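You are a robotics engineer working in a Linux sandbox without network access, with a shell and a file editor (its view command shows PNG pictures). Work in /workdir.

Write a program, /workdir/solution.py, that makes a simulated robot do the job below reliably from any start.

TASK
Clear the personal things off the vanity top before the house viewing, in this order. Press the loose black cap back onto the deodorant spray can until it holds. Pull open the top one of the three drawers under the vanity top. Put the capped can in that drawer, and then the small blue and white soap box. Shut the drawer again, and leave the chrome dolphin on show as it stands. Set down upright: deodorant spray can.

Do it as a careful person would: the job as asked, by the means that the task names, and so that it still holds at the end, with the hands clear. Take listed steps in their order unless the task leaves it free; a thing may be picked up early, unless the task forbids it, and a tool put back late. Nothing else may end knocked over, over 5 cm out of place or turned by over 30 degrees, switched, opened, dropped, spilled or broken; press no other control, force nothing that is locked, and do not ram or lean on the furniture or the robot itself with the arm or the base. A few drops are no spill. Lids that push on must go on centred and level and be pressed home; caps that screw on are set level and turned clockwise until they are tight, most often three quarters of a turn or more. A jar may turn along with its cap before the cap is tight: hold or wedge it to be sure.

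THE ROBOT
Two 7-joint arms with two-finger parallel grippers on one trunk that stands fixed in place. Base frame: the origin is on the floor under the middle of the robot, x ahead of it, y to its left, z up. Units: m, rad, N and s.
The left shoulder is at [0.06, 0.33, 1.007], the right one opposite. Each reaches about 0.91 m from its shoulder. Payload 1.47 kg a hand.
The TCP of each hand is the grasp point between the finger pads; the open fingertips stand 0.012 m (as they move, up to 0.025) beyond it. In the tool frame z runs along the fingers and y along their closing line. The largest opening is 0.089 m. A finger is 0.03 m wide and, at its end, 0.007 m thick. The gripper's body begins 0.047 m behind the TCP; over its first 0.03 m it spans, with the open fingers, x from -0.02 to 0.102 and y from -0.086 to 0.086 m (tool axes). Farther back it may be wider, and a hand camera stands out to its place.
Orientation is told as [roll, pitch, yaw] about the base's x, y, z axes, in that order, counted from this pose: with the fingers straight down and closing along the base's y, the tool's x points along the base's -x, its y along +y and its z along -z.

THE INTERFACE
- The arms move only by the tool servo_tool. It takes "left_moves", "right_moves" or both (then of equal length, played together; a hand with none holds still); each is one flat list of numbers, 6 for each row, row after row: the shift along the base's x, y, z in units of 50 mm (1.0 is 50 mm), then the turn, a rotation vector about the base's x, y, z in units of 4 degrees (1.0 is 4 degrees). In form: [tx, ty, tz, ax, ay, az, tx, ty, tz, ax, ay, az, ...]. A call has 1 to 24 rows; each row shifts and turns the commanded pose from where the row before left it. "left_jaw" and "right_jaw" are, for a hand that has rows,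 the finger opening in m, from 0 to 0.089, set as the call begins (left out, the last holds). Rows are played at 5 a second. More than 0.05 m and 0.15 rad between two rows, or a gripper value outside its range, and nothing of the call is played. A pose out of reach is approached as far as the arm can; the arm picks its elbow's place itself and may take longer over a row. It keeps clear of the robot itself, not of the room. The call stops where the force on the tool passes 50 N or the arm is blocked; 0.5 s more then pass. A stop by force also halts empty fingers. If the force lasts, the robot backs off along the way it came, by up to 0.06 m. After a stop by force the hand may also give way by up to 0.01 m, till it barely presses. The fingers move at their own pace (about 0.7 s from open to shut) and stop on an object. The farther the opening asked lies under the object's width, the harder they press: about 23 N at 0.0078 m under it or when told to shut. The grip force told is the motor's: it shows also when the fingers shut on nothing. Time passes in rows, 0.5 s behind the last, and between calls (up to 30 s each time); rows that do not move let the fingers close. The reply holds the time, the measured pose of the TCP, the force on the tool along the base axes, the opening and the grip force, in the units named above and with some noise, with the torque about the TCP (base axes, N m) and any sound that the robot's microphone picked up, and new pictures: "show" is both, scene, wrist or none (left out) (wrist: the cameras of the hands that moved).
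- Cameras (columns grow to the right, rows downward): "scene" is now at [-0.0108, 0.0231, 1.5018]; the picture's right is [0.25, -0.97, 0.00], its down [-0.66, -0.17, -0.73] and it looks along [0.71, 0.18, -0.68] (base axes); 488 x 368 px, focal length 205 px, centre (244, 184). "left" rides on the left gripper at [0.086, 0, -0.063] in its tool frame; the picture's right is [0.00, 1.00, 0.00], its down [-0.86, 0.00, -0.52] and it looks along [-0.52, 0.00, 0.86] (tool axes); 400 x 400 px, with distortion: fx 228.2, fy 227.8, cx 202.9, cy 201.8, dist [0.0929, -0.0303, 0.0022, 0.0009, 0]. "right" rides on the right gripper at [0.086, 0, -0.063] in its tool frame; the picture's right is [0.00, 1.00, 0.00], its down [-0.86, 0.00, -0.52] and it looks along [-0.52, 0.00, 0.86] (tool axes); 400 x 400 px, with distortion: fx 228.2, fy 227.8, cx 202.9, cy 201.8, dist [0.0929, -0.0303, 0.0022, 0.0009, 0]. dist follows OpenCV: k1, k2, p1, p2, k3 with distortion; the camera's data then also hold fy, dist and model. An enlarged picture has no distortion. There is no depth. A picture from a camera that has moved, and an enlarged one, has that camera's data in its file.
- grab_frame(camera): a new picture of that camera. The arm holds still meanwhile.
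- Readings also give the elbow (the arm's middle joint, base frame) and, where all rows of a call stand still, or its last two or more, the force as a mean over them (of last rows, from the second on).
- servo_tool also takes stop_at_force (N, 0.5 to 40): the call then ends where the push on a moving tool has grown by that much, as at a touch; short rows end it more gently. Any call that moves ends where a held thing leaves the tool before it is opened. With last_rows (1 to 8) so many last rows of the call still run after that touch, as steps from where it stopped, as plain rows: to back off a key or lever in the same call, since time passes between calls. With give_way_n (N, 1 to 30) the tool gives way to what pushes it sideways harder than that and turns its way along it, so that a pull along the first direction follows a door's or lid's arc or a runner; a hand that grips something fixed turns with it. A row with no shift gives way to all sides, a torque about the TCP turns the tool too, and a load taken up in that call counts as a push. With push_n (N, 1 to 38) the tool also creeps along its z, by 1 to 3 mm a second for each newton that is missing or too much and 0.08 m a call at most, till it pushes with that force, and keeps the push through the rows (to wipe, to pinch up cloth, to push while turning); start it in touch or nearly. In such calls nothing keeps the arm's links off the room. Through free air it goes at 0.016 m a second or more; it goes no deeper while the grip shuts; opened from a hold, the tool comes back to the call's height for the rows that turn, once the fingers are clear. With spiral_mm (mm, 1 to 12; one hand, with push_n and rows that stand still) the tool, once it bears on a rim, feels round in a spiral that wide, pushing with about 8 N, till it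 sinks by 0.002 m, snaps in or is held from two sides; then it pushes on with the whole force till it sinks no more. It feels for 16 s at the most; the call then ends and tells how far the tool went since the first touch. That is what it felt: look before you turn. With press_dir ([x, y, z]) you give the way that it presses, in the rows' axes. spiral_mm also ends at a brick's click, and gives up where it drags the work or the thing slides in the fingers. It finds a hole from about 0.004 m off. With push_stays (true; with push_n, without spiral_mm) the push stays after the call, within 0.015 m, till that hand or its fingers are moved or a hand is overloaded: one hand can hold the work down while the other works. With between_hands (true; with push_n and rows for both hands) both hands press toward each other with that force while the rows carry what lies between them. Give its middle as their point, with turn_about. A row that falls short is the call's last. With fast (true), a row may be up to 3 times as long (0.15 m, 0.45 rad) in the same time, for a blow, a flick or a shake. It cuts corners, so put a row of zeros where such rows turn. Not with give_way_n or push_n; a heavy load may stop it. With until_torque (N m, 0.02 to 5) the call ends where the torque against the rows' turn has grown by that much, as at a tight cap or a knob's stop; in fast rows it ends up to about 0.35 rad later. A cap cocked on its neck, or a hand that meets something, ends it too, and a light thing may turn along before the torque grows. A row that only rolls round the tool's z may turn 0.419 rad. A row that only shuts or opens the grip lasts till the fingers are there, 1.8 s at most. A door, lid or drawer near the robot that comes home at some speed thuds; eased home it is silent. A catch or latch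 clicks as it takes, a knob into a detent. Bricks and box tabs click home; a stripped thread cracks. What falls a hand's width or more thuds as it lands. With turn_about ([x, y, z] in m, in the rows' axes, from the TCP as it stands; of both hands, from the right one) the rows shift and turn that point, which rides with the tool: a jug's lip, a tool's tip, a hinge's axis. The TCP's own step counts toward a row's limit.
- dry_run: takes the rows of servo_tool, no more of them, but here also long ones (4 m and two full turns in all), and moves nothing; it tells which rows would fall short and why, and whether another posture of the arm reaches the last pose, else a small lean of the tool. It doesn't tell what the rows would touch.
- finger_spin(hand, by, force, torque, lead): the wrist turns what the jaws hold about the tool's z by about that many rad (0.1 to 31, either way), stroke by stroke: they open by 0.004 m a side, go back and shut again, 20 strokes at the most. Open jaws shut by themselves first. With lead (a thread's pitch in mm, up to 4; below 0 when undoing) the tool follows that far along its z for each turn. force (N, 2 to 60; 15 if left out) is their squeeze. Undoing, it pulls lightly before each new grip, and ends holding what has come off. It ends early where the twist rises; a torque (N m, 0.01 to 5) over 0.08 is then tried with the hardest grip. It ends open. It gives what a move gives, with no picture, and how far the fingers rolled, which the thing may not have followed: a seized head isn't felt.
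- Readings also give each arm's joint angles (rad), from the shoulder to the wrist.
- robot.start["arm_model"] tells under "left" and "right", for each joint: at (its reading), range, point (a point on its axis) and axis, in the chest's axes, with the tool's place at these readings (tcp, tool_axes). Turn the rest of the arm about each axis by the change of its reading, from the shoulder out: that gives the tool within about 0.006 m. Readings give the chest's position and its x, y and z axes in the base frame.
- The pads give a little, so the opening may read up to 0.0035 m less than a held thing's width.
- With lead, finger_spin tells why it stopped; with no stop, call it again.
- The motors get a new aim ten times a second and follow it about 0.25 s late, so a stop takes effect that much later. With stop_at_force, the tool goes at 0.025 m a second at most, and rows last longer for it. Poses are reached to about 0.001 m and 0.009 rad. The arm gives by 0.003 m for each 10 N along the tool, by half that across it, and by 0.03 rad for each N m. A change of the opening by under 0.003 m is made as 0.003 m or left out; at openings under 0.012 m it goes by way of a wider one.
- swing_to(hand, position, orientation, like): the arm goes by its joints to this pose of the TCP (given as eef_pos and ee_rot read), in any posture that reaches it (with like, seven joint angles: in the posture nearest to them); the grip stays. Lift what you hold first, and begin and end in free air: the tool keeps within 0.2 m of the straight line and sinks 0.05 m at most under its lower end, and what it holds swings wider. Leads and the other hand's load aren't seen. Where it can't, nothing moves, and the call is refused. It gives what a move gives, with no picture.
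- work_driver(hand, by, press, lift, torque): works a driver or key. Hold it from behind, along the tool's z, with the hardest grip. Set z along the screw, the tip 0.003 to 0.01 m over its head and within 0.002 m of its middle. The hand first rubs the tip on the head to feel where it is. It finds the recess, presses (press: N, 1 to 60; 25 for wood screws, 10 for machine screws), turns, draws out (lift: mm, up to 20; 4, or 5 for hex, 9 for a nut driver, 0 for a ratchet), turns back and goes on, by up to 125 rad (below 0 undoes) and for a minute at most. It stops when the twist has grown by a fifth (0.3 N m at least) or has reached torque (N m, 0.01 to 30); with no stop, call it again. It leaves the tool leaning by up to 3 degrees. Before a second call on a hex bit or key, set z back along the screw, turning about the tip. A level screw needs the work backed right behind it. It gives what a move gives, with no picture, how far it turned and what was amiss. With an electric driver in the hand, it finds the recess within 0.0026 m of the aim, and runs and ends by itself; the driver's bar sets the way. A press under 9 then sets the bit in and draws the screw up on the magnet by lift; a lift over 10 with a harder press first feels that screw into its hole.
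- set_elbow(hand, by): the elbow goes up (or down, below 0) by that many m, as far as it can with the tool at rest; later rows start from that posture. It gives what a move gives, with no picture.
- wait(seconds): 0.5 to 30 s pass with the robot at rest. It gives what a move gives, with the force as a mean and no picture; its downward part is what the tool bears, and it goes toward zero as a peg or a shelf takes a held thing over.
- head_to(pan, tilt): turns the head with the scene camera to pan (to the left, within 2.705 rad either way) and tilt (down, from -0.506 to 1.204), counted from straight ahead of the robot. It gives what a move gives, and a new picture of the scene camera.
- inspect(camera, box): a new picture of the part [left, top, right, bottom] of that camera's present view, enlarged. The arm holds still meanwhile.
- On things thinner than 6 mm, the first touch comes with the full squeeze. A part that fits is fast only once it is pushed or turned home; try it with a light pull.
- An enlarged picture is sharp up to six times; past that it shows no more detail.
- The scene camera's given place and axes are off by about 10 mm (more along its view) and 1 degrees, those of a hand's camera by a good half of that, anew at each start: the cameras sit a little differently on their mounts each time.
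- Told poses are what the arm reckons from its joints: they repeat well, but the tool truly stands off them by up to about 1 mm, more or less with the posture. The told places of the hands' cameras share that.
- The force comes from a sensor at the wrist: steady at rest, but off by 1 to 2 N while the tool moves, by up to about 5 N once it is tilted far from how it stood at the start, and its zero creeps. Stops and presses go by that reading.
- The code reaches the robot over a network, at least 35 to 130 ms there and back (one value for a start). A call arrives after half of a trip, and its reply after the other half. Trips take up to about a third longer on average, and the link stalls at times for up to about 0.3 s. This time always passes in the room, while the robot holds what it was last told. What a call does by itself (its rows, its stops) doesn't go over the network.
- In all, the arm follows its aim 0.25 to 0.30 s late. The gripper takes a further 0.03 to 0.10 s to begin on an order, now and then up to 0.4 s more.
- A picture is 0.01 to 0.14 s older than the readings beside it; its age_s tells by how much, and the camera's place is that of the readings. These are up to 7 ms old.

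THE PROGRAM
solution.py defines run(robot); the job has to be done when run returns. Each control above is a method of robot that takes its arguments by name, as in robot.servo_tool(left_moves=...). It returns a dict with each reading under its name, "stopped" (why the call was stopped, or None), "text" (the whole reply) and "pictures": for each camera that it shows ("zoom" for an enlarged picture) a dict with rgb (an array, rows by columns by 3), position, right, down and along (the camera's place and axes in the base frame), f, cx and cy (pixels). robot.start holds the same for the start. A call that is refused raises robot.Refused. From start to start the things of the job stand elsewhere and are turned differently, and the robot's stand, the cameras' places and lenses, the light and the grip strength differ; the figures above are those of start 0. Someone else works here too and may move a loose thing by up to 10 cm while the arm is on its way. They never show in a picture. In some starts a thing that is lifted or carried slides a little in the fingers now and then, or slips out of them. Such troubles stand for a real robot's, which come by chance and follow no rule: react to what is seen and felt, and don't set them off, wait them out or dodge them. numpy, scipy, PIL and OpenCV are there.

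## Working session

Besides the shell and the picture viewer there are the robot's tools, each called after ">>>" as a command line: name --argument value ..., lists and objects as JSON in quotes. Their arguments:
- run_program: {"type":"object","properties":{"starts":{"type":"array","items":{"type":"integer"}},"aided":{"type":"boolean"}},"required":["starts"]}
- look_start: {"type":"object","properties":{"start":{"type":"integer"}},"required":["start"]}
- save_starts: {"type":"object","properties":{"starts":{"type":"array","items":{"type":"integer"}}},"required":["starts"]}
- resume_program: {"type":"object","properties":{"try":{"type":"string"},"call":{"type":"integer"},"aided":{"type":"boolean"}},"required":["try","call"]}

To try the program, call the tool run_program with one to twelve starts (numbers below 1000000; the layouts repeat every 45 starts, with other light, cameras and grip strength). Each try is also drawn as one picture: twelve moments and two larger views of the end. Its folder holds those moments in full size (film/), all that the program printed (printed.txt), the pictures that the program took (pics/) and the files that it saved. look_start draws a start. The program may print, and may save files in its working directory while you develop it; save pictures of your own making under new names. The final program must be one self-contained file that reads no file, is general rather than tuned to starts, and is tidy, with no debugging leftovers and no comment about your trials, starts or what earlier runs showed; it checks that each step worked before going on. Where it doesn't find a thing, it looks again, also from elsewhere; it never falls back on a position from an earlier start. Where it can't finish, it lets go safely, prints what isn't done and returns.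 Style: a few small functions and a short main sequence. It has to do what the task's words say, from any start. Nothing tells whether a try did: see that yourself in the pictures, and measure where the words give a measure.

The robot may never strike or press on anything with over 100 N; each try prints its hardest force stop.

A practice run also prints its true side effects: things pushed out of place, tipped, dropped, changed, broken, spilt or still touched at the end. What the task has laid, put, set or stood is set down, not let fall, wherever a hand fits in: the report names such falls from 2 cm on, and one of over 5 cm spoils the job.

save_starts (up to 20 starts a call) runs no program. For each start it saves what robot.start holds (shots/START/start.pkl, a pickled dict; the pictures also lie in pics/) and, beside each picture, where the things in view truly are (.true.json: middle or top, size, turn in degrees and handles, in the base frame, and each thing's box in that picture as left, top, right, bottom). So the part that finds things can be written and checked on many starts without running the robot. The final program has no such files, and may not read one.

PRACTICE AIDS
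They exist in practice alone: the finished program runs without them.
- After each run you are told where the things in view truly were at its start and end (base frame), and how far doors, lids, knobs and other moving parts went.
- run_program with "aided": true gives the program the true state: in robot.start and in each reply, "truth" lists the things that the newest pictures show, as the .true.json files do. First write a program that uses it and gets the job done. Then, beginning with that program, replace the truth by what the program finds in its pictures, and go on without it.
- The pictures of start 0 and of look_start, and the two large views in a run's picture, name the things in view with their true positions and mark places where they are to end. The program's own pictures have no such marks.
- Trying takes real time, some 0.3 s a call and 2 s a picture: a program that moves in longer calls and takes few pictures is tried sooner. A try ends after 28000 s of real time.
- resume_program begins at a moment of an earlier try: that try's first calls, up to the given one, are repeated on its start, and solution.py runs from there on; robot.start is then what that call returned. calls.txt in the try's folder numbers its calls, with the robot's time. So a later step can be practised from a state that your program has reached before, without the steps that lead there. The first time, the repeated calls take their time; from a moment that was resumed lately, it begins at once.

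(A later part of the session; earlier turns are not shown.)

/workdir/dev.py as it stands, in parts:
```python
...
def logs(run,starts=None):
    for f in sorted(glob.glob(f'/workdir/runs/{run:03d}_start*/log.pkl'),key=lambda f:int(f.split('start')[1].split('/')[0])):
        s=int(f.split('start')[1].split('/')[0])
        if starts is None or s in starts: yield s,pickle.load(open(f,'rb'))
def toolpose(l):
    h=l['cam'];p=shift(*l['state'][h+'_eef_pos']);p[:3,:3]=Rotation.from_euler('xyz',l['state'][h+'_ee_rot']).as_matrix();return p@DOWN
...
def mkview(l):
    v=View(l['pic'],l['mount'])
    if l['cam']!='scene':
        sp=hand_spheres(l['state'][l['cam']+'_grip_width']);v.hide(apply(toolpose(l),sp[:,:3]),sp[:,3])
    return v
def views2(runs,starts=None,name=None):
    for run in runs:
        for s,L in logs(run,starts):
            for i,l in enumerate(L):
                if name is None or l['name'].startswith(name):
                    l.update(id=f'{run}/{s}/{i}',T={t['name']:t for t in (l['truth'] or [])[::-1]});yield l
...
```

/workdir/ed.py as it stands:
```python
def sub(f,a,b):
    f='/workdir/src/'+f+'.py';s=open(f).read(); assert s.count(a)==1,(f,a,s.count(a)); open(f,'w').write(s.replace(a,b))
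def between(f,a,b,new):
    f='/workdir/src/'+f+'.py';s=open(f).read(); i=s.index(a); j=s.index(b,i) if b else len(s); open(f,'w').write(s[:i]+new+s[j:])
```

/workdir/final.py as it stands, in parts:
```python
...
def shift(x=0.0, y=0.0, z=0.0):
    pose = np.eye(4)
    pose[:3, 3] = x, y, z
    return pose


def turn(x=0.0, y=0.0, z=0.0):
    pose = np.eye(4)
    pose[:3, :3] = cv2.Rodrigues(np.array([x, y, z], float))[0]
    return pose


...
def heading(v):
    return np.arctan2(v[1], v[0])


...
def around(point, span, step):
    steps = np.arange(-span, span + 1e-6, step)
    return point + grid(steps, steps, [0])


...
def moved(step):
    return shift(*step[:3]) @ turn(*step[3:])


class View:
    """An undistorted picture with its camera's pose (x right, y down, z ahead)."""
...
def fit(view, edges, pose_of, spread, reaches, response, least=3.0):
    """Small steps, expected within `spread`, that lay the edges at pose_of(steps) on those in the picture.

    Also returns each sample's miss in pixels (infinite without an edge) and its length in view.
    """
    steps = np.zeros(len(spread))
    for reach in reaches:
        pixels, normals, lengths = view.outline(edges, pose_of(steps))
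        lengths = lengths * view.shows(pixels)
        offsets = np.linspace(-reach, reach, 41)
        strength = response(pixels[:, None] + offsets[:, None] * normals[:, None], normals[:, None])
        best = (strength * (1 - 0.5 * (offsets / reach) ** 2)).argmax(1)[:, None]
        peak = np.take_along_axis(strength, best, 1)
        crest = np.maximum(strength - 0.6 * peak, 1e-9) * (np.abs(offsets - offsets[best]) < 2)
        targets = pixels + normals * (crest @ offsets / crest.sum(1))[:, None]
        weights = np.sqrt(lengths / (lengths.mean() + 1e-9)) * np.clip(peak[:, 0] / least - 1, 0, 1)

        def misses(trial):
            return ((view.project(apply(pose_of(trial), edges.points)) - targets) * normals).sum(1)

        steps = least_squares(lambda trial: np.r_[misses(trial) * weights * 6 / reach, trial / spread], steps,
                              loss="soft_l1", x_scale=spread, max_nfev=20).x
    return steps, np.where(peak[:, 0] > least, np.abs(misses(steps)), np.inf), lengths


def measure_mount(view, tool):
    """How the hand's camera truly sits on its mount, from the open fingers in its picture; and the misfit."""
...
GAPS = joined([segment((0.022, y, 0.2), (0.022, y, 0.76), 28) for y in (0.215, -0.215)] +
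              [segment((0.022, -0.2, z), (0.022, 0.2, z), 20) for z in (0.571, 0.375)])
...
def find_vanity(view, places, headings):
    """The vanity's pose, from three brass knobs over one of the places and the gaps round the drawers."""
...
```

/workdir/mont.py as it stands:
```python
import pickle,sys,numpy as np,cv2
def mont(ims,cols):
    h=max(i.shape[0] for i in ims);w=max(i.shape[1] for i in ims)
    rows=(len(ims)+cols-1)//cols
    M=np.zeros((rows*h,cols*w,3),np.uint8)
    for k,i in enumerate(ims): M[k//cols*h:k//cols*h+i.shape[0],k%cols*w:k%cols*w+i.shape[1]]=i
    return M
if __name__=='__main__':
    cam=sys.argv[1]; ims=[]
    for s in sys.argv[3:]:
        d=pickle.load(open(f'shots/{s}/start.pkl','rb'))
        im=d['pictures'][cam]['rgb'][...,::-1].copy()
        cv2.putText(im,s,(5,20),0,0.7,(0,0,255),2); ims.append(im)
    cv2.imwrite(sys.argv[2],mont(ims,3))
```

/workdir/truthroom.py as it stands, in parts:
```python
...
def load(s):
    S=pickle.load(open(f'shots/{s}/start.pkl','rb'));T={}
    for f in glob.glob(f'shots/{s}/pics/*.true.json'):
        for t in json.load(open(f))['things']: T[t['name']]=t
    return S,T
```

>>> run_program --starts '[2,9,13,44]' --aided true

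```text
start 2: the program ran to its end; ended at 223 s after 89 calls; force stops 0; side effects: none; picture: runs/021_start2/film.png
truly, at the start (base frame, m): deodorant can middle [0.731, -0.236, 0.927], turned -169.0 degrees; vanity top drawer middle [0.743, 0.06, 0.638], slid to 0.0 (shut 0.0, open 0.293); soap box middle [0.874, 0.07, 0.867], turned -134.0 degrees; window basin hot tap middle [0.355, -0.878, 0.919], turned to 0.0 degrees (shut 0.0, open 90.0)
truly, at the end (base frame, m): deodorant can middle [0.733, -0.237, 0.927], turned -169.0 degrees; vanity top drawer middle [0.743, 0.06, 0.638], slid to -0.0 (shut 0.0, open 0.293); soap box middle [0.874, 0.07, 0.867], turned -134.0 degrees; lid middle [0.733, -0.237, 0.994], turned 180.0 degrees
truly, parts that move: vanity top drawer slides from 0 (shut) to 293 (open) mm: 0 at the start, 0 to 0 on the way, -0 at the end; window basin hot tap turns from 0 (shut) to 90 (open) degrees: 0 at the start, 0 to 0 on the way, 0 at the end; vanity middle drawer slides from 0 (shut) to 293 (open) mm: 0 at the start, 0 to 0 on the way, 0 at the end
 trouble 137.7 #16 stopped in row 7 (right hand): the force on the tool changed by as much as was asked; the commanded 
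 trouble 153.5 #16 stopped in row 7 (right hand): the force on the tool changed by as much as was asked; the commanded 
 trouble 169.4 #16 stopped in row 7 (right hand): the force on the tool changed by as much as was asked; the commanded 
 trouble 185.3 #16 stopped in row 7 (right hand): the force on the tool changed by as much as was asked; the commanded 
 trouble 201.1 #16 stopped in row 7 (right hand): the force on the tool changed by as much as was asked; the commanded 
 trouble 216.9 #16 stopped in row 7 (right hand): the force on the tool changed by as much as was asked; the commanded 
 trouble 223.3 #16 stopped in row 7 (right hand): the force on the tool changed by as much as was asked; the commanded 
Not done (stopped in row 7 (right hand): the force on the tool changed by as much as was asked; the commanded pose now lies on the row's line, as far along as the tool got): open the drawer, put the can in, put the soap box in, shut the drawer
 t 223.3 pics 17 real 189

start 9: the program ran to its end; ended at 914 s after 417 calls; force stops 0; side effects: deodorant was dropped, not set down; picture: runs/021_start9/film.png
truly, at the start (base frame, m): deodorant can middle [0.564, -0.279, 0.927], turned -17.0 degrees; vanity top drawer middle [0.693, 0.01, 0.638], slid to 0.0 (shut 0.0, open 0.293); soap box middle [0.685, 0.013, 0.867], turned 97.0 degrees
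truly, at the end (base frame, m): deodorant can middle [0.659, 0.114, 0.673], turned -89.0 degrees; vanity top drawer middle [0.693, 0.01, 0.638], slid to -0.0 (shut 0.0, open 0.293); soap box middle [0.733, 0.052, 0.613], turned -120.0 degrees
truly, parts that move: vanity top drawer slides from 0 (shut) to 293 (open) mm: 0 at the start, 0 to 275 on the way, -0 at the end; window basin hot tap turns from 0 (shut) to 90 (open) degrees: 0 at the start, 0 to 0 on the way, 0 at the end; side basin cold tap turns from 0 (shut) to 90 (open) degrees: 0 at the start, 0 to 0 on the way, 0 at the end; vanity middle drawer slides from 0 (shut) to 293 (open) mm: 0 at the start, 0 to 0 on the way, 0 at the end; side basin right door turns from 0 (shut) to 100 (open) degrees: 0 at the start, 0 to 0 on the way, 0 at the end; side basin hot tap turns from 0 (shut) to 90 (open) degrees: 0 at the start, 0 to 0 on the way, 0 at the end
 dropped capped can [-0.15 -0.11  1.02]
 trouble 259.9 #25 the capped can slipped out of the fingers
 dropped capped can [-0.05 -0.05  0.97]
 trouble 489.7 #39 the capped can slipped out of the fingers
 trouble 608.4 #54 the soap box is no longer where it was
 dropped soap box [ 0.1  -0.15  0.91]
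 trouble 675.4 #63 the soap box slipped out of the fingers
 t 914.3 pics 79 real 696

start 13: the program ran to its end; ended at 452 s after 192 calls; force stops 0; side effects: none; picture: runs/021_start13/film.png
truly, at the start (base frame, m): deodorant can middle [0.696, 0.092, 0.927], turned -22.0 degrees; vanity top drawer middle [0.695, 0.214, 0.638], slid to 0.0 (shut 0.0, open 0.293); soap box middle [0.621, 0.325, 0.867], turned 45.0 degrees
truly, at the end (base frame, m): deodorant can middle [0.735, 0.108, 0.673], turned -63.0 degrees; vanity top drawer middle [0.695, 0.214, 0.638], slid to -0.0 (shut 0.0, open 0.293); soap box middle [0.637, 0.266, 0.613], turned 14.0 degrees
truly, parts that move: vanity top drawer slides from 0 (shut) to 293 (open) mm: 0 at the start, 0 to 270.1 on the way, -0 at the end; side basin cold tap turns from 0 (shut) to 90 (open) degrees: 0 at the start, 0 to 0 on the way, 0 at the end; vanity middle drawer slides from 0 (shut) to 293 (open) mm: 0 at the start, 0 to 0 on the way, 0 at the end; side basin right door turns from 0 (shut) to 100 (open) degrees: 0 at the start, 0 to 0 on the way, 0 at the end
 dropped capped can [-0.15 -0.1   0.77]
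 trouble 273.3 #26 the capped can slipped out of the fingers
 t 451.8 pics 42 real 370

start 44: the program ran to its end; ended at 1969 s after 946 calls; force stops 0; side effects: makeup brush was pushed out of place; makeup brush was pushed out of place; deodorant was dropped, not set down; deodorant can was let fall 25 cm into its place; picture: runs/021_start44/film.png
truly, at the start (base frame, m): deodorant can middle [0.631, -0.639, 0.927], turned 12.0 degrees; vanity top drawer middle [0.603, -0.518, 0.638], slid to 0.0 (shut 0.0, open 0.293); soap box middle [0.566, -0.718, 0.867], turned -96.0 degrees; chrome dolphin middle [0.334, -0.898, 0.918], turned 135.0 degrees; lid middle [0.445, -0.658, 0.871], turned 135.0 degrees
truly, at the end (base frame, m): deodorant can middle [0.404, -0.418, 0.673], turned 87.0 degrees; vanity top drawer middle [0.437, -0.352, 0.638], slid to 0.2355 (shut 0.0, open 0.293); vanity top drawer top [0.479, -0.395, 0.596], turned -135.0 degrees; soap box middle [0.569, -0.4, 0.867], turned -60.0 degrees; lid middle [0.404, -0.418, 0.74], turned -134.0 degrees
truly, parts that move: vanity top drawer slides from 0 (shut) to 293 (open) mm: 0 at the start, 0 to 235.8 on the way, 235.5 at the end; vanity middle drawer slides from 0 (shut) to 293 (open) mm: 0 at the start, 0 to 0 on the way, 0 at the end; left power point switch turns from -10 (shut) to 10 (open) degrees: -10 at the start, -10 to -10 on the way, -10 at the end; right power point switch turns from -10 (shut) to 10 (open) degrees: -10 at the start, -10 to -10 on the way, -10 at the end; window basin hot tap turns from 0 (shut) to 90 (open) degrees: 0 at the start, 0 to 0 on the way, 0 at the end
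 trouble 242.4 #23 the capped can is no longer where it was
 dropped capped can [-0.05 -0.13  1.02]
 trouble 318.5 #32 the capped can slipped out of the fingers
 dropped capped can [ 0.06 -0.01  0.92]
 trouble 659.7 #52 the capped can slipped out of the fingers
 dropped soap box [0.06 0.06 0.91]
 trouble 815.6 #72 the soap box slipped out of the fingers
 trouble 1968.5 #201 the soap box slipped out of the fingers
Not done (the soap box slipped out of the fingers): put the soap box in, shut the drawer
 t 1968.5 pics 202 real 1566
```

```bash
cd /workdir; echo == 2; cut -c1-130 runs/021_start2/notes.txt | sed -n '14,22p'; tail -32 runs/021_start2/calls.txt | head -14 | cut -c1-200; for s in 9 44; do echo == $s; grep -v "dolphin\|track" runs/021_start$s/notes.txt | cut -c1-110 | sed -n '12,62p'; done
```

```text
== 2
99 #14 examine capped can -> capped can [ 0.152 -0.297  0.85 ] 1.0 0.8 err [5. 0.] tilt 0
99 #15 examine soap box -> soap box [0.295 0.011 0.85 ] 1.0 0.82 err [7. 1.] tilt 0
99 #16 examine dolphin -> dolphin [ 0.242 -0.459  0.85 ] 1.0 0.69 
99 slide 0.275 ('right', 4.7, [-0.75])
138 FAILED stopped in row 7 (right hand): the force on the tool changed by as much as was asked; the commanded pose now lies on th
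144 slide 0.275 ('right', 4.7, [-0.75])
154 FAILED stopped in row 7 (right hand): the force on the tool changed by as much as was asked; the commanded pose now lies on th
160 slide 0.275 ('right', 4.7, [-0.75])
169 FAILED stopped in row 7 (right hand): the force on the tool changed by as much as was asked; the commanded pose now lies on th
58 139.2 s servo_tool
59 144.2 s servo_tool
60 145.5 s swing_to
61 146.8 s servo_tool
62 150.4 s servo_tool
63 153.5 s servo_tool
64 155.0 s servo_tool
65 160.0 s servo_tool
66 161.3 s swing_to
67 162.6 s servo_tool
68 166.2 s servo_tool
69 169.4 s servo_tool
70 170.8 s servo_tool
71 175.9 s servo_tool
== 9
160 slide 0.275 ('left', 0.2, [-0.0])
174 out 0.2741
201 #20 examine capped can -> capped can [ 0.034 -0.287  0.85 ] 1.0 0.85 err [2. 1.] tilt 0
201 #21 examine soap box -> soap box [0.156 0.004 0.85 ] 1.0 0.77 err [ 3. -1.] tilt 0
201 carry capped can ('right', 2.1, [0.5, 0.5])
260 heard thud, thud
260 FAILED the capped can slipped out of the fingers
270 #27 examine capped can -> capped can [-0.171  0.     0.596] 0.0 0.84 err [2. 7.] tilt 90
270 carry capped can None
270 carry capped can None
270 carry capped can None
270 drag capped can ('left', 11.2, [0.0])
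302 lower -0.002 [-0.3  0.1 -2. ]
306 push 7 [array([ 1. , -2.5,  7.8])]
328 #30 examine capped can -> capped can [-0.191  0.033  0.596] 0.0 0.86 err [2. 7.] tilt 90
328 carry capped can None
328 carry capped can None
328 carry capped can None
328 drag capped can ('left', 10.2, [0.0])
362 lower -0.0024 [-0.  -0.1 -2.4]
366 push 7 [array([ 0.1, -0.4,  0.8])]
389 #33 examine capped can -> capped can [-0.18   0.059  0.596] 0.0 0.85 err [3. 7.] tilt 90
389 carry capped can None
389 carry capped can None
389 carry capped can None
389 drag capped can ('left', 8.6, [0.0])
419 lower -0.0021 [ 1.   0.6 -2.1]
423 push 7 [array([ 1. , -1.8,  4.6])]
445 #36 examine capped can -> capped can [-0.156  0.069  0.596] 0.0 0.81 err [2. 6.] tilt 90
445 carry capped can ('left', 6.4, [0.07, -1.5])
445 carry capped can ('left', 4.6, [0.23, 1.8])
490 heard thud
490 FAILED the capped can slipped out of the fingers
508 #41 examine capped can -> capped can [-0.056 -0.026  0.596] 0.0 0.77 err [7. 7.] tilt 99
508 carry capped can ('right', 4.8, [0.22, -1.35])
547 lower 0.0043 [-0.5  0.   4.3]
561 #46 examine capped can -> capped can [-0.146  0.105  0.596] 1.0 0.86 err [ 1. -1.] tilt 0
567 #48 examine capped can -> capped can [-0.146  0.105  0.596] 1.0 0.86 err [ 1. -1.] tilt 0
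573 #51 examine soap box -> soap box [0.155 0.003 0.85 ] 1.0 0.78 err [ 2. -1.] tilt 0
573 carry soap box None
573 carry soap box ('left', 2.3, [0.7, 0.7])
608 FAILED the soap box is no longer where it was
626 #56 examine capped can -> capped can [-0.146  0.105  0.596] 1.0 0.86 err [ 1. -1.] tilt 0
633 #59 examine soap box -> soap box [0.163 0.055 0.85 ] 1.0 0.78 err [ 2. -0.] tilt 0
633 carry soap box None
633 carry soap box ('left', 2.3, [0.7, 0.7])
675 FAILED the soap box slipped out of the fingers
694 #65 examine capped can -> capped can [-0.146  0.105  0.596] 1.0 0.86 err [ 1. -1.] tilt 0
716 #70 examine soap box -> soap box [ 0.119 -0.087  0.85 ] 1.0 0.77 err [1. 1.] tilt 0
716 carry soap box ('left', 5.8, [0.5, 0.5])
786 lower 0.001 [ 1.1 -1.2  1. ]
== 44
198 #20 examine capped can -> capped can [ 0.266 -0.063  0.85 ] 1.0 0.83 err [-13.  12.] tilt 0
198 #21 examine soap box -> soap box [ 0.275 -0.163  0.85 ] 1.0 0.83 err [-13.  15.] tilt 0
198 carry capped can ('right', 2.9, [-0.6, -0.6])
242 FAILED the capped can is no longer where it was
262 #27 examine capped can -> capped can [ 0.266 -0.063  0.85 ] 1.0 0.82 err [-13.  12.] tilt 0
262 #28 examine soap box -> soap box [ 0.275 -0.162  0.85 ] 1.0 0.82 err [-13.  15.] tilt 0
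262 carry capped can ('right', 3.1, [0.9, 0.9])
318 heard thud, thud, thud
318 FAILED the capped can slipped out of the fingers
335 #34 examine capped can -> capped can [-0.095 -0.012  0.596] 0.0 0.74 err [-17.  12.] tilt 90
335 carry capped can None
335 carry capped can None
335 carry capped can None
335 drag capped can ('right', 11.2, [-0.5])
367 lower -0.0011 [ 0.2 -0.  -1.1]
371 push 7 [array([-0.3, -0.3, -0.4])]
395 #37 examine capped can -> capped can [-0.095 -0.018  0.596] 0.0 0.73 err [-17.  11.] tilt 90
395 carry capped can None
395 carry capped can None
395 carry capped can None
395 drag capped can ('right', 11.1, [-0.5])
426 lower -0.0009 [-0.1 -0.  -0.9]
430 push 7 [array([-0.7,  0. , -0.2])]
451 #40 examine capped can -> capped can [-0.097 -0.025  0.596] 0.0 0.73 err [-19.  13.] tilt 90
451 carry capped can None
451 carry capped can None
451 carry capped can None
451 drag capped can ('right', 11.3, [-0.5])
482 lower -0.0012 [ 0.3  0.7 -1.2]
486 push 7 [array([-0.5, -0.3, -0.2])]
508 #43 examine capped can -> capped can [-0.09  -0.013  0.596] 0.0 0.78 err [-18.  12.] tilt 90
508 carry capped can None
508 carry capped can None
508 carry capped can None
508 drag capped can ('right', 11.4, [-0.5])
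538 lower -0.0009 [-0.5  0.1 -0.9]
543 push 7 [array([-0.3, -0.2, -0.1])]
564 #46 examine capped can -> capped can [-0.091 -0.024  0.596] 0.0 0.76 err [-18.  13.] tilt 90
564 carry capped can None
564 carry capped can None
564 carry capped can None
564 drag capped can ('right', 11.4, [-0.5])
593 lower -0.0014 [-0.3  0.3 -1.4]
597 push 7 [array([-0.2,  0.2,  0. ])]
618 #49 examine capped can -> capped can [-0.093 -0.036  0.596] 0.0 0.76 err [-17.  12.] tilt 90
618 carry capped can None
618 carry capped can None
618 carry capped can ('right', 6.5, [-0.08, -0.08])
660 FAILED the capped can slipped out of the fingers
662 heard thud
674 #54 examine capped can -> capped can [-0.045 -0.071  0.596] 1.0 0.85 err [-10.   7.] tilt 0
```

```bash
cd /workdir && cat > t3.py <<'P'
from dev import *
for run,s in eval(sys.argv[1]):
    L=list(views2([run],[s]));d=[l['T']['vanity top drawer'] for l in L if 'vanity top drawer' in l['T']][0]
    V=shift(*d['handles'][0][:2])@turn(z=heading(-np.array(d['axis'])));E=np.linalg.inv(V)@L[-1]['vanity']
    print(run,s,'vanity err',(E[:2,3]*1e3).round(1),np.degrees(heading(E[:3,0])).round(2))
    n={}
    for l in L:
        h=l['cam']
        if h!='scene' and l['pic']['f']<245 and l['state'][h+'_grip_width']>.088 and n.get(h,0)<4:
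            n[h]=n.get(h,0)+1;st,m=measure_mount(View(l['pic']),toolpose(l));print('  ',l['id'],h,l['name'],(st*1e3).round(1),round(m,2))
P
export OMP_NUM_THREADS=1 OPENBLAS_NUM_THREADS=1; python t3.py "[(21,2),(21,44),(21,9),(21,13),(20,3),(20,5),(20,46)]"; cut -c1-110 runs/021_start44/notes.txt | head -22
```

```text
21 2 vanity err [4.8 0.2] -0.02
   21/2/1 right measure_vanity [ 6.   6.6 -6.1 13.4  0.3 -2. ] 0.14
   21/2/8 right track cap [ 6.6  5.5 -6.   3.8 -2.7 -4. ] 0.23
21 44 vanity err [-16.9  -1.4] -0.47
   21/44/1 left measure_vanity [ -2.4  -0.   -4.5 -36.3  -5.   -7.6] 1.01
   21/44/8 right track cap [-0.   2.3  0.4  1.2 -1.1 -4.9] 0.34
   21/44/23 right track capped can [ -0.3  -0.    0.1 -14.7  -1.5  -5.7] 0.26
   21/44/30 right track capped can [ 0.7  2.1  0.3 -1.2 -5.4 -6.6] 0.07
   21/44/35 right track capped can [-0.3  1.1 -0.  -6.1 -2.8 -4.1] 0.28
21 9 vanity err [-0.7 -1.5] 0.12
   21/9/1 right measure_vanity [-1.5  8.2 -6.4  6.7  6.4 12.6] 0.09
   21/9/8 right track cap [-1.1  7.8 -6.   4.6  4.4 13.1] 0.2
   21/9/23 right track capped can [-2.1  8.  -5.9  7.5  6.1 12.8] 0.09
   21/9/28 left track capped can [ 1.8 -2.8 -6.7 -1.9 -1.6  4.7] 0.06
   21/9/31 left track capped can [ 1.7 -2.3 -6.5 -0.8  0.3  4.7] 0.07
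   21/9/34 left track capped can [ 2.  -2.9 -6.9 -2.4 -3.4  5.1] 0.14
   21/9/37 left track capped can [ 2.  -2.5 -6.9  0.3 -2.5  3.4] 0.1
   21/9/42 right track capped can [-1.1  6.7 -6.3  2.1  5.3 13.1] 0.07
21 13 vanity err [-1.7  4. ] -0.03
   21/13/1 left measure_vanity [ 0.9  1.6  2.6  4.4  0.1 -5. ] 0.38
   21/13/2 right survey_top [-1.2  1.1  7.5 15.2 -0.4 -0.4] 0.35
   21/13/9 right track cap [-1.6  1.4  8.1 13.7  2.4 -1.5] 0.25
   21/13/24 left track capped can [ 0.9  2.   2.4  9.1  4.1 -7.8] 0.09
   21/13/35 left track soap box [ 0.7  1.4  2.3  7.4  3.7 -5.7] 0.17
   21/13/41 left measure_drawer [ 0.9  1.3  2.4  5.4 -0.1 -6.2] 0.41
20 3 vanity err [-4.7 -2.1] 0.1
   20/3/1 right measure_vanity [-0.3 -6.5  1.3  6.   0.9 -7.9] 0.33
   20/3/8 right track cap [-0.1 -6.7  1.2 11.   1.8 -9.5] 0.18
   20/3/23 right track capped can [ 0.1 -6.4  1.4  7.8  1.2 -8.1] 0.14
20 5 vanity err [-5.6  0.6] -0.09
   20/5/1 right measure_vanity [ 3.1  2.8  0.9 -6.1 -2.6 -9.8] 0.12
   20/5/8 right track cap [  1.9   2.3   0.9  -4.6  -5.  -12. ] 0.07
   20/5/23 left track capped can [-2.7  6.5 15.9  6.4  6.8 -6.7] 0.07
   20/5/34 left track soap box [-2.1  6.7 15.7  6.9  6.1 -7.4] 0.07
   20/5/40 left measure_drawer [-2.2  6.6 16.   2.5  6.7 -7. ] 0.11
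20 46 vanity err [-2.1  3. ] -0.52
   20/46/1 right measure_vanity [-2.6  0.5  5.6  5.9  4.7 -1.5] 0.07
   20/46/8 right track can [-2.4  0.6  5.3 10.4  2.6  0.7] 0.09
   20/46/17 right track cap [-3.   0.9  5.5  6.3  5.7 -1.8] 0.06
   20/46/26 left survey_drawer [ 1.7  0.   3.9 -1.3 -8.9  0.1] 0.71
   20/46/33 right track capped can [-2.2 -0.4  5.4  0.9  2.8 -2. ] 0.1
   20/46/44 left track soap box [ 1.7  0.1  4.4  1.6 -8.   0.1] 0.07
27 #4 examine can -> can [ 0.268 -0.061  0.85 ] 1.0 0.75 err [-11.  12.] tilt 0
27 #5 examine soap box -> soap box [ 0.275 -0.162  0.85 ] 1.0 0.82 err [-12.  15.] tilt 0
27 #6 examine cap -> cap [ 0.152 -0.205  0.85 ] 1.0 0.85 
27 #7 examine dolphin -> dolphin [ 0.241 -0.449  0.85 ] 1.0 0.69 
27 carry cap ('right', 0.8, [0.25, 0.25])
69 #8 track cap -> cap [ 0.166 -0.208  0.85 ] 1.0 0.94 err [-1.  1.] tilt 0
72 #9 track cap -> cap [ 0.167 -0.208  0.85 ] 1.0 0.88 err [ 0. -0.] tilt 0
75 #10 track cap -> cap [ 0.167 -0.208  0.85 ] 1.0 0.79 err [0. 0.] tilt 0
83 #11 track can -> can [ 0.283 -0.063  0.85 ] 1.0 0.87 err [-1.  0.] tilt 0
90 lower 0.0005 [ 0.6 -0.4  0.5]
92 heard snap
92 push 17 [array([-2.7,  1.2, 16.6])]
95 #11 track can -> capped can [ 0.283 -0.063  0.85 ] 1.0 0 err [-1.  0.] tilt 0
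115 #14 examine capped can -> capped can [ 0.266 -0.063  0.85 ] 1.0 0.83 err [-13.  12.] tilt 0
115 #15 examine soap box -> soap box [ 0.275 -0.162  0.85 ] 1.0 0.82 err [-12.  15.] tilt 0
115 #16 examine dolphin -> dolphin [ 0.242 -0.45   0.85 ] 1.0 0.68 
115 slide 0.235 ('right', 0.6, [-0.95])
169 out 0.235
198 #20 examine capped can -> capped can [ 0.266 -0.063  0.85 ] 1.0 0.83 err [-13.  12.] tilt 0
198 #21 examine soap box -> soap box [ 0.275 -0.163  0.85 ] 1.0 0.83 err [-13.  15.] tilt 0
198 #22 examine dolphin -> dolphin [ 0.243 -0.451  0.85 ] 1.0 0.68 
198 carry capped can ('right', 2.9, [-0.6, -0.6])
```

```bash
cd /workdir && python - <<'P'
from ed import *
sub('f_see','''        steps = least_squares(lambda trial: np.r_[misses(trial) * weights * 6 / reach, trial / spread], steps,
                              loss="soft_l1", x_scale=spread, max_nfev=20).x
''','''        def costs(trial):
            scaled = misses(trial) * weights * 6 / reach
            return np.r_[np.sign(scaled) * np.sqrt(np.log1p(scaled ** 2)), trial / spread]

        steps = least_squares(costs, steps, x_scale=spread, max_nfev=20).x
''')
P
cat > t4.py <<'P'
from dev import *
def truthV(L):
    d=[t for l in L for t in (l['truth'] or []) if t['name']=='vanity top drawer'][0]
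    return shift(*d['handles'][0][:2])@turn(z=heading(-np.array(d['axis'])))
D=[]
for run in (16,17,18,20,21):
  for s,L in logs(run):
    for l in L[:4]:
        if l['name'] in('measure_vanity','front','vanity','drawers') and l['cam']!='scene': D.append((f'{run}/{s}',l,truthV(L)));break
    else: print(run,s,[l['name'] for l in L[:4]])
pickle.dump(D,open('van.pkl','wb'));print(len(D))
P
cat > t5.py <<'P'
from dev import *
D=pickle.load(open('van.pkl','rb'));R=[]
for i,l,V in D:
    tool=toolpose(l);st,m=measure_mount(View(l['pic']),tool);l['mount']=moved(st);v=mkview(l)
    p=find_vanity(v,around(V[:3,3],.04,.003),heading(V[:3,0])+np.arange(-.06,.06,.015))
    def pose_of(s): return shift(*tool[:3,3])@turn(*s[3:])@shift(*-tool[:3,3])@p@shift(*s[:2])@turn(z=s[2])
    s,ms,ln=fit(v,GAPS,pose_of,np.array([.02,.02,.05,.012,.012]),(3,2,1.5),v.groove,2.)
    e=lambda P:np.r_[(np.linalg.inv(V)@P)[:2,3]*1e3,np.degrees(heading((np.linalg.inv(V)@P)[:3,0]))]
    R.append(np.r_[e(p),e(p@shift(*s[:2])@turn(z=s[2]))])
    print(i,l['cam'][0],(st[3:]*1e3).round(),round(m,2),'| level',R[-1][:3].round(1),'joint',R[-1][3:].round(1),(s[3:]*1e3).round(),np.median(ms[ln>0]).round(2),(ln>0).sum())
print(np.mean(R,0).round(2),np.std(R,0).round(2))
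P
export OMP_NUM_THREADS=1 OPENBLAS_NUM_THREADS=1; python t4.py && python t5.py
```

```text
30
16/0 r [-2. -2. -1.] 0.06 | level [-2.6  1.2 -0.3] joint [-1.8  0.8 -0.2] [0. 2.] 0.13 96
16/1 r [ 7.  1. -3.] 0.13 | level [ 0.7 -0.8 -0.2] joint [-1.1 -1.  -0.1] [-0. -4.] 0.16 96
16/2 r [11. -2. -1.] 0.14 | level [ 3.7  2.  -0.2] joint [-1.   0.6 -0.2] [ 2. -9.] 0.16 96
16/4 r [2. 5. 2.] 0.16 | level [-1.9  0.6 -0.2] joint [-0.7 -1.3 -0. ] [4. 2.] 0.24 96
16/5 r [-3. -4. -9.] 0.15 | level [-3.3  1.5 -0. ] joint [-1.1 -0.6 -0. ] [4. 4.] 0.17 96
16/6 r [10. -1. -0.] 0.12 | level [ 1.3 -1.5  0.2] joint [-1.7  0.4  0.1] [-3. -6.] 0.28 96
16/7 r [ 8.  3. -5.] 0.11 | level [-1.5  0.4 -0. ] joint [-0.5 -0.9  0.1] [3. 2.] 0.12 96
16/8 l [-1. -5.  2.] 0.38 | level [ 1.4 -1.3 -0.1] joint [-0.9 -1.5 -0. ] [ 4. -4.] 0.15 96
16/9 r [ 3.  4. 11.] 0.13 | level [-2.1  0.4  0.2] joint [-1.3 -0.   0.2] [1. 2.] 0.16 96
16/10 r [-3. -2. -6.] 0.11 | level [-3.2  1.  -0.2] joint [-0.3 -0.8 -0.2] [3. 6.] 0.17 96
16/11 r [ 8. -5. -2.] 0.1 | level [ 1.7 -1.1 -0.1] joint [-1.2  0.7 -0.3] [-2. -6.] 0.13 96
16/12 r [ 3.  1. -0.] 0.21 | level [ 0.5 -0.3  0.3] joint [0.1 1.6 0.1] [-5. -1.] 0.26 96
17/0 r [-1. -1. -1.] 0.06 | level [-2.3  2.  -0.6] joint [-1.7  2.6 -0.8] [0. 2.] 0.12 96
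17/2 r [11. -1. -1.] 0.14 | level [ 3.5  1.3 -0.2] joint [-0.3  0.5 -0.2] [ 1. -7.] 0.2 96
17/5 r [-4. -3. -9.] 0.12 | level [-3.7  1.5 -0.1] joint [-1.3 -0.7 -0. ] [4. 5.] 0.15 96
17/7 r [ 8.  3. -4.] 0.11 | level [-1.3  1.  -0.4] joint [ 0.  -0.3 -0.2] [2. 3.] 0.16 96
17/8 l [-1. -6.  0.] 0.4 | level [ 1.8  0.5 -0.3] joint [-1.   0.  -0.3] [ 5. -3.] 0.15 96
17/10 r [-3. -1. -5.] 0.1 | level [-2.9 -0.6 -0.1] joint [-0.5 -1.  -0.3] [2. 5.] 0.19 96
18/0 r [-2. -1. -1.] 0.06 | level [-2.5 -0.3 -0.2] joint [-2.3 -0.2 -0.2] [-1.  1.] 0.1 96
18/5 r [-6. -2. -8.] 0.12 | level [-5.3  0.9 -0.3] joint [-1.6 -0.5 -0.2] [2. 7.] 0.16 96
20/3 r [ 5.  0. -8.] 0.32 | level [-4.6 -1.  -0.2] joint [-0.6  1.1  0.2] [-9. 10.] 0.42 96
20/5 r [ -5.  -3. -10.] 0.12 | level [-5.2  1.  -0.1] joint [-1.7 -0.7  0. ] [2. 7.] 0.16 96
20/7 r [ 8.  2. -5.] 0.08 | level [-1.1  0.4 -0.1] joint [-0.5 -1.1  0. ] [3. 1.] 0.11 96
20/8 l [-2. -7.  0.] 0.4 | level [1.3 0.1 0. ] joint [-0.7 -1.   0.1] [ 5. -1.] 0.22 96
20/10 r [-2. -2. -4.] 0.06 | level [-2.3  0.1 -0.4] joint [-0.7 -1.9 -0.3] [4. 3.] 0.24 96
20/46 r [ 6.  5. -1.] 0.07 | level [-2.3  3.1 -0.5] joint [-1.1  0.8 -0.4] [5. 2.] 0.09 96
21/2 r [10. -1. -2.] 0.14 | level [ 3.4  0.8 -0.1] joint [-0.7  0.6 -0.1] [ 1. -8.] 0.2 96
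21/9 r [ 6.  6. 12.] 0.09 | level [-1.1 -1.6  0.2] joint [-1.5 -1.7  0.2] [ 0. -1.] 0.17 96
21/13 l [ 4.  0. -5.] 0.38 | level [-1.9  4.8 -0.2] joint [0.6 1.6 0. ] [0. 7.] 0.19 96
21/44 l [ 3. -3. -2.] 0.83 | level [ 0.6 -1.9 -0.8] joint [-1.7 -3.2 -0.5] [-3. -5.] 0.09 96
[-1.05  0.47 -0.16 -0.96 -0.24 -0.11] [2.47 1.43 0.22 0.64 1.19 0.21]
```

```bash
cd /workdir && wc -l src/* && cat build.sh ed.py
```

```text
  114 src/a_base.py
   88 src/b_arm.py
  137 src/c_room.py
  328 src/d_plan.py
   55 src/e_body.py
  125 src/f_eyes.py
  200 src/f_find.py
  162 src/f_see.py
  320 src/g_job.py
 1529 total
#!/bin/sh
# build.sh [dev]: concatenate the parts into solution.py
cd /workdir
python - "$1" <<'P'
import sys
parts='a_base b_arm c_room d_plan e_body f_see f_find f_eyes g_job'.split()
s='\n\n\n'.join(open(f'src/{p}.py').read().strip('\n') for p in parts)+'\n'
open('final.py','w').write(s)
open('solution.py','w').write(s+(open('devtail.py').read() if sys.argv[1] else ''))
P
def sub(f,a,b):
    f='/workdir/src/'+f+'.py';s=open(f).read(); assert s.count(a)==1,(f,a,s.count(a)); open(f,'w').write(s.replace(a,b))
def between(f,a,b,new):
    f='/workdir/src/'+f+'.py';s=open(f).read(); i=s.index(a); j=s.index(b,i) if b else len(s); open(f,'w').write(s[:i]+new+s[j:])
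```

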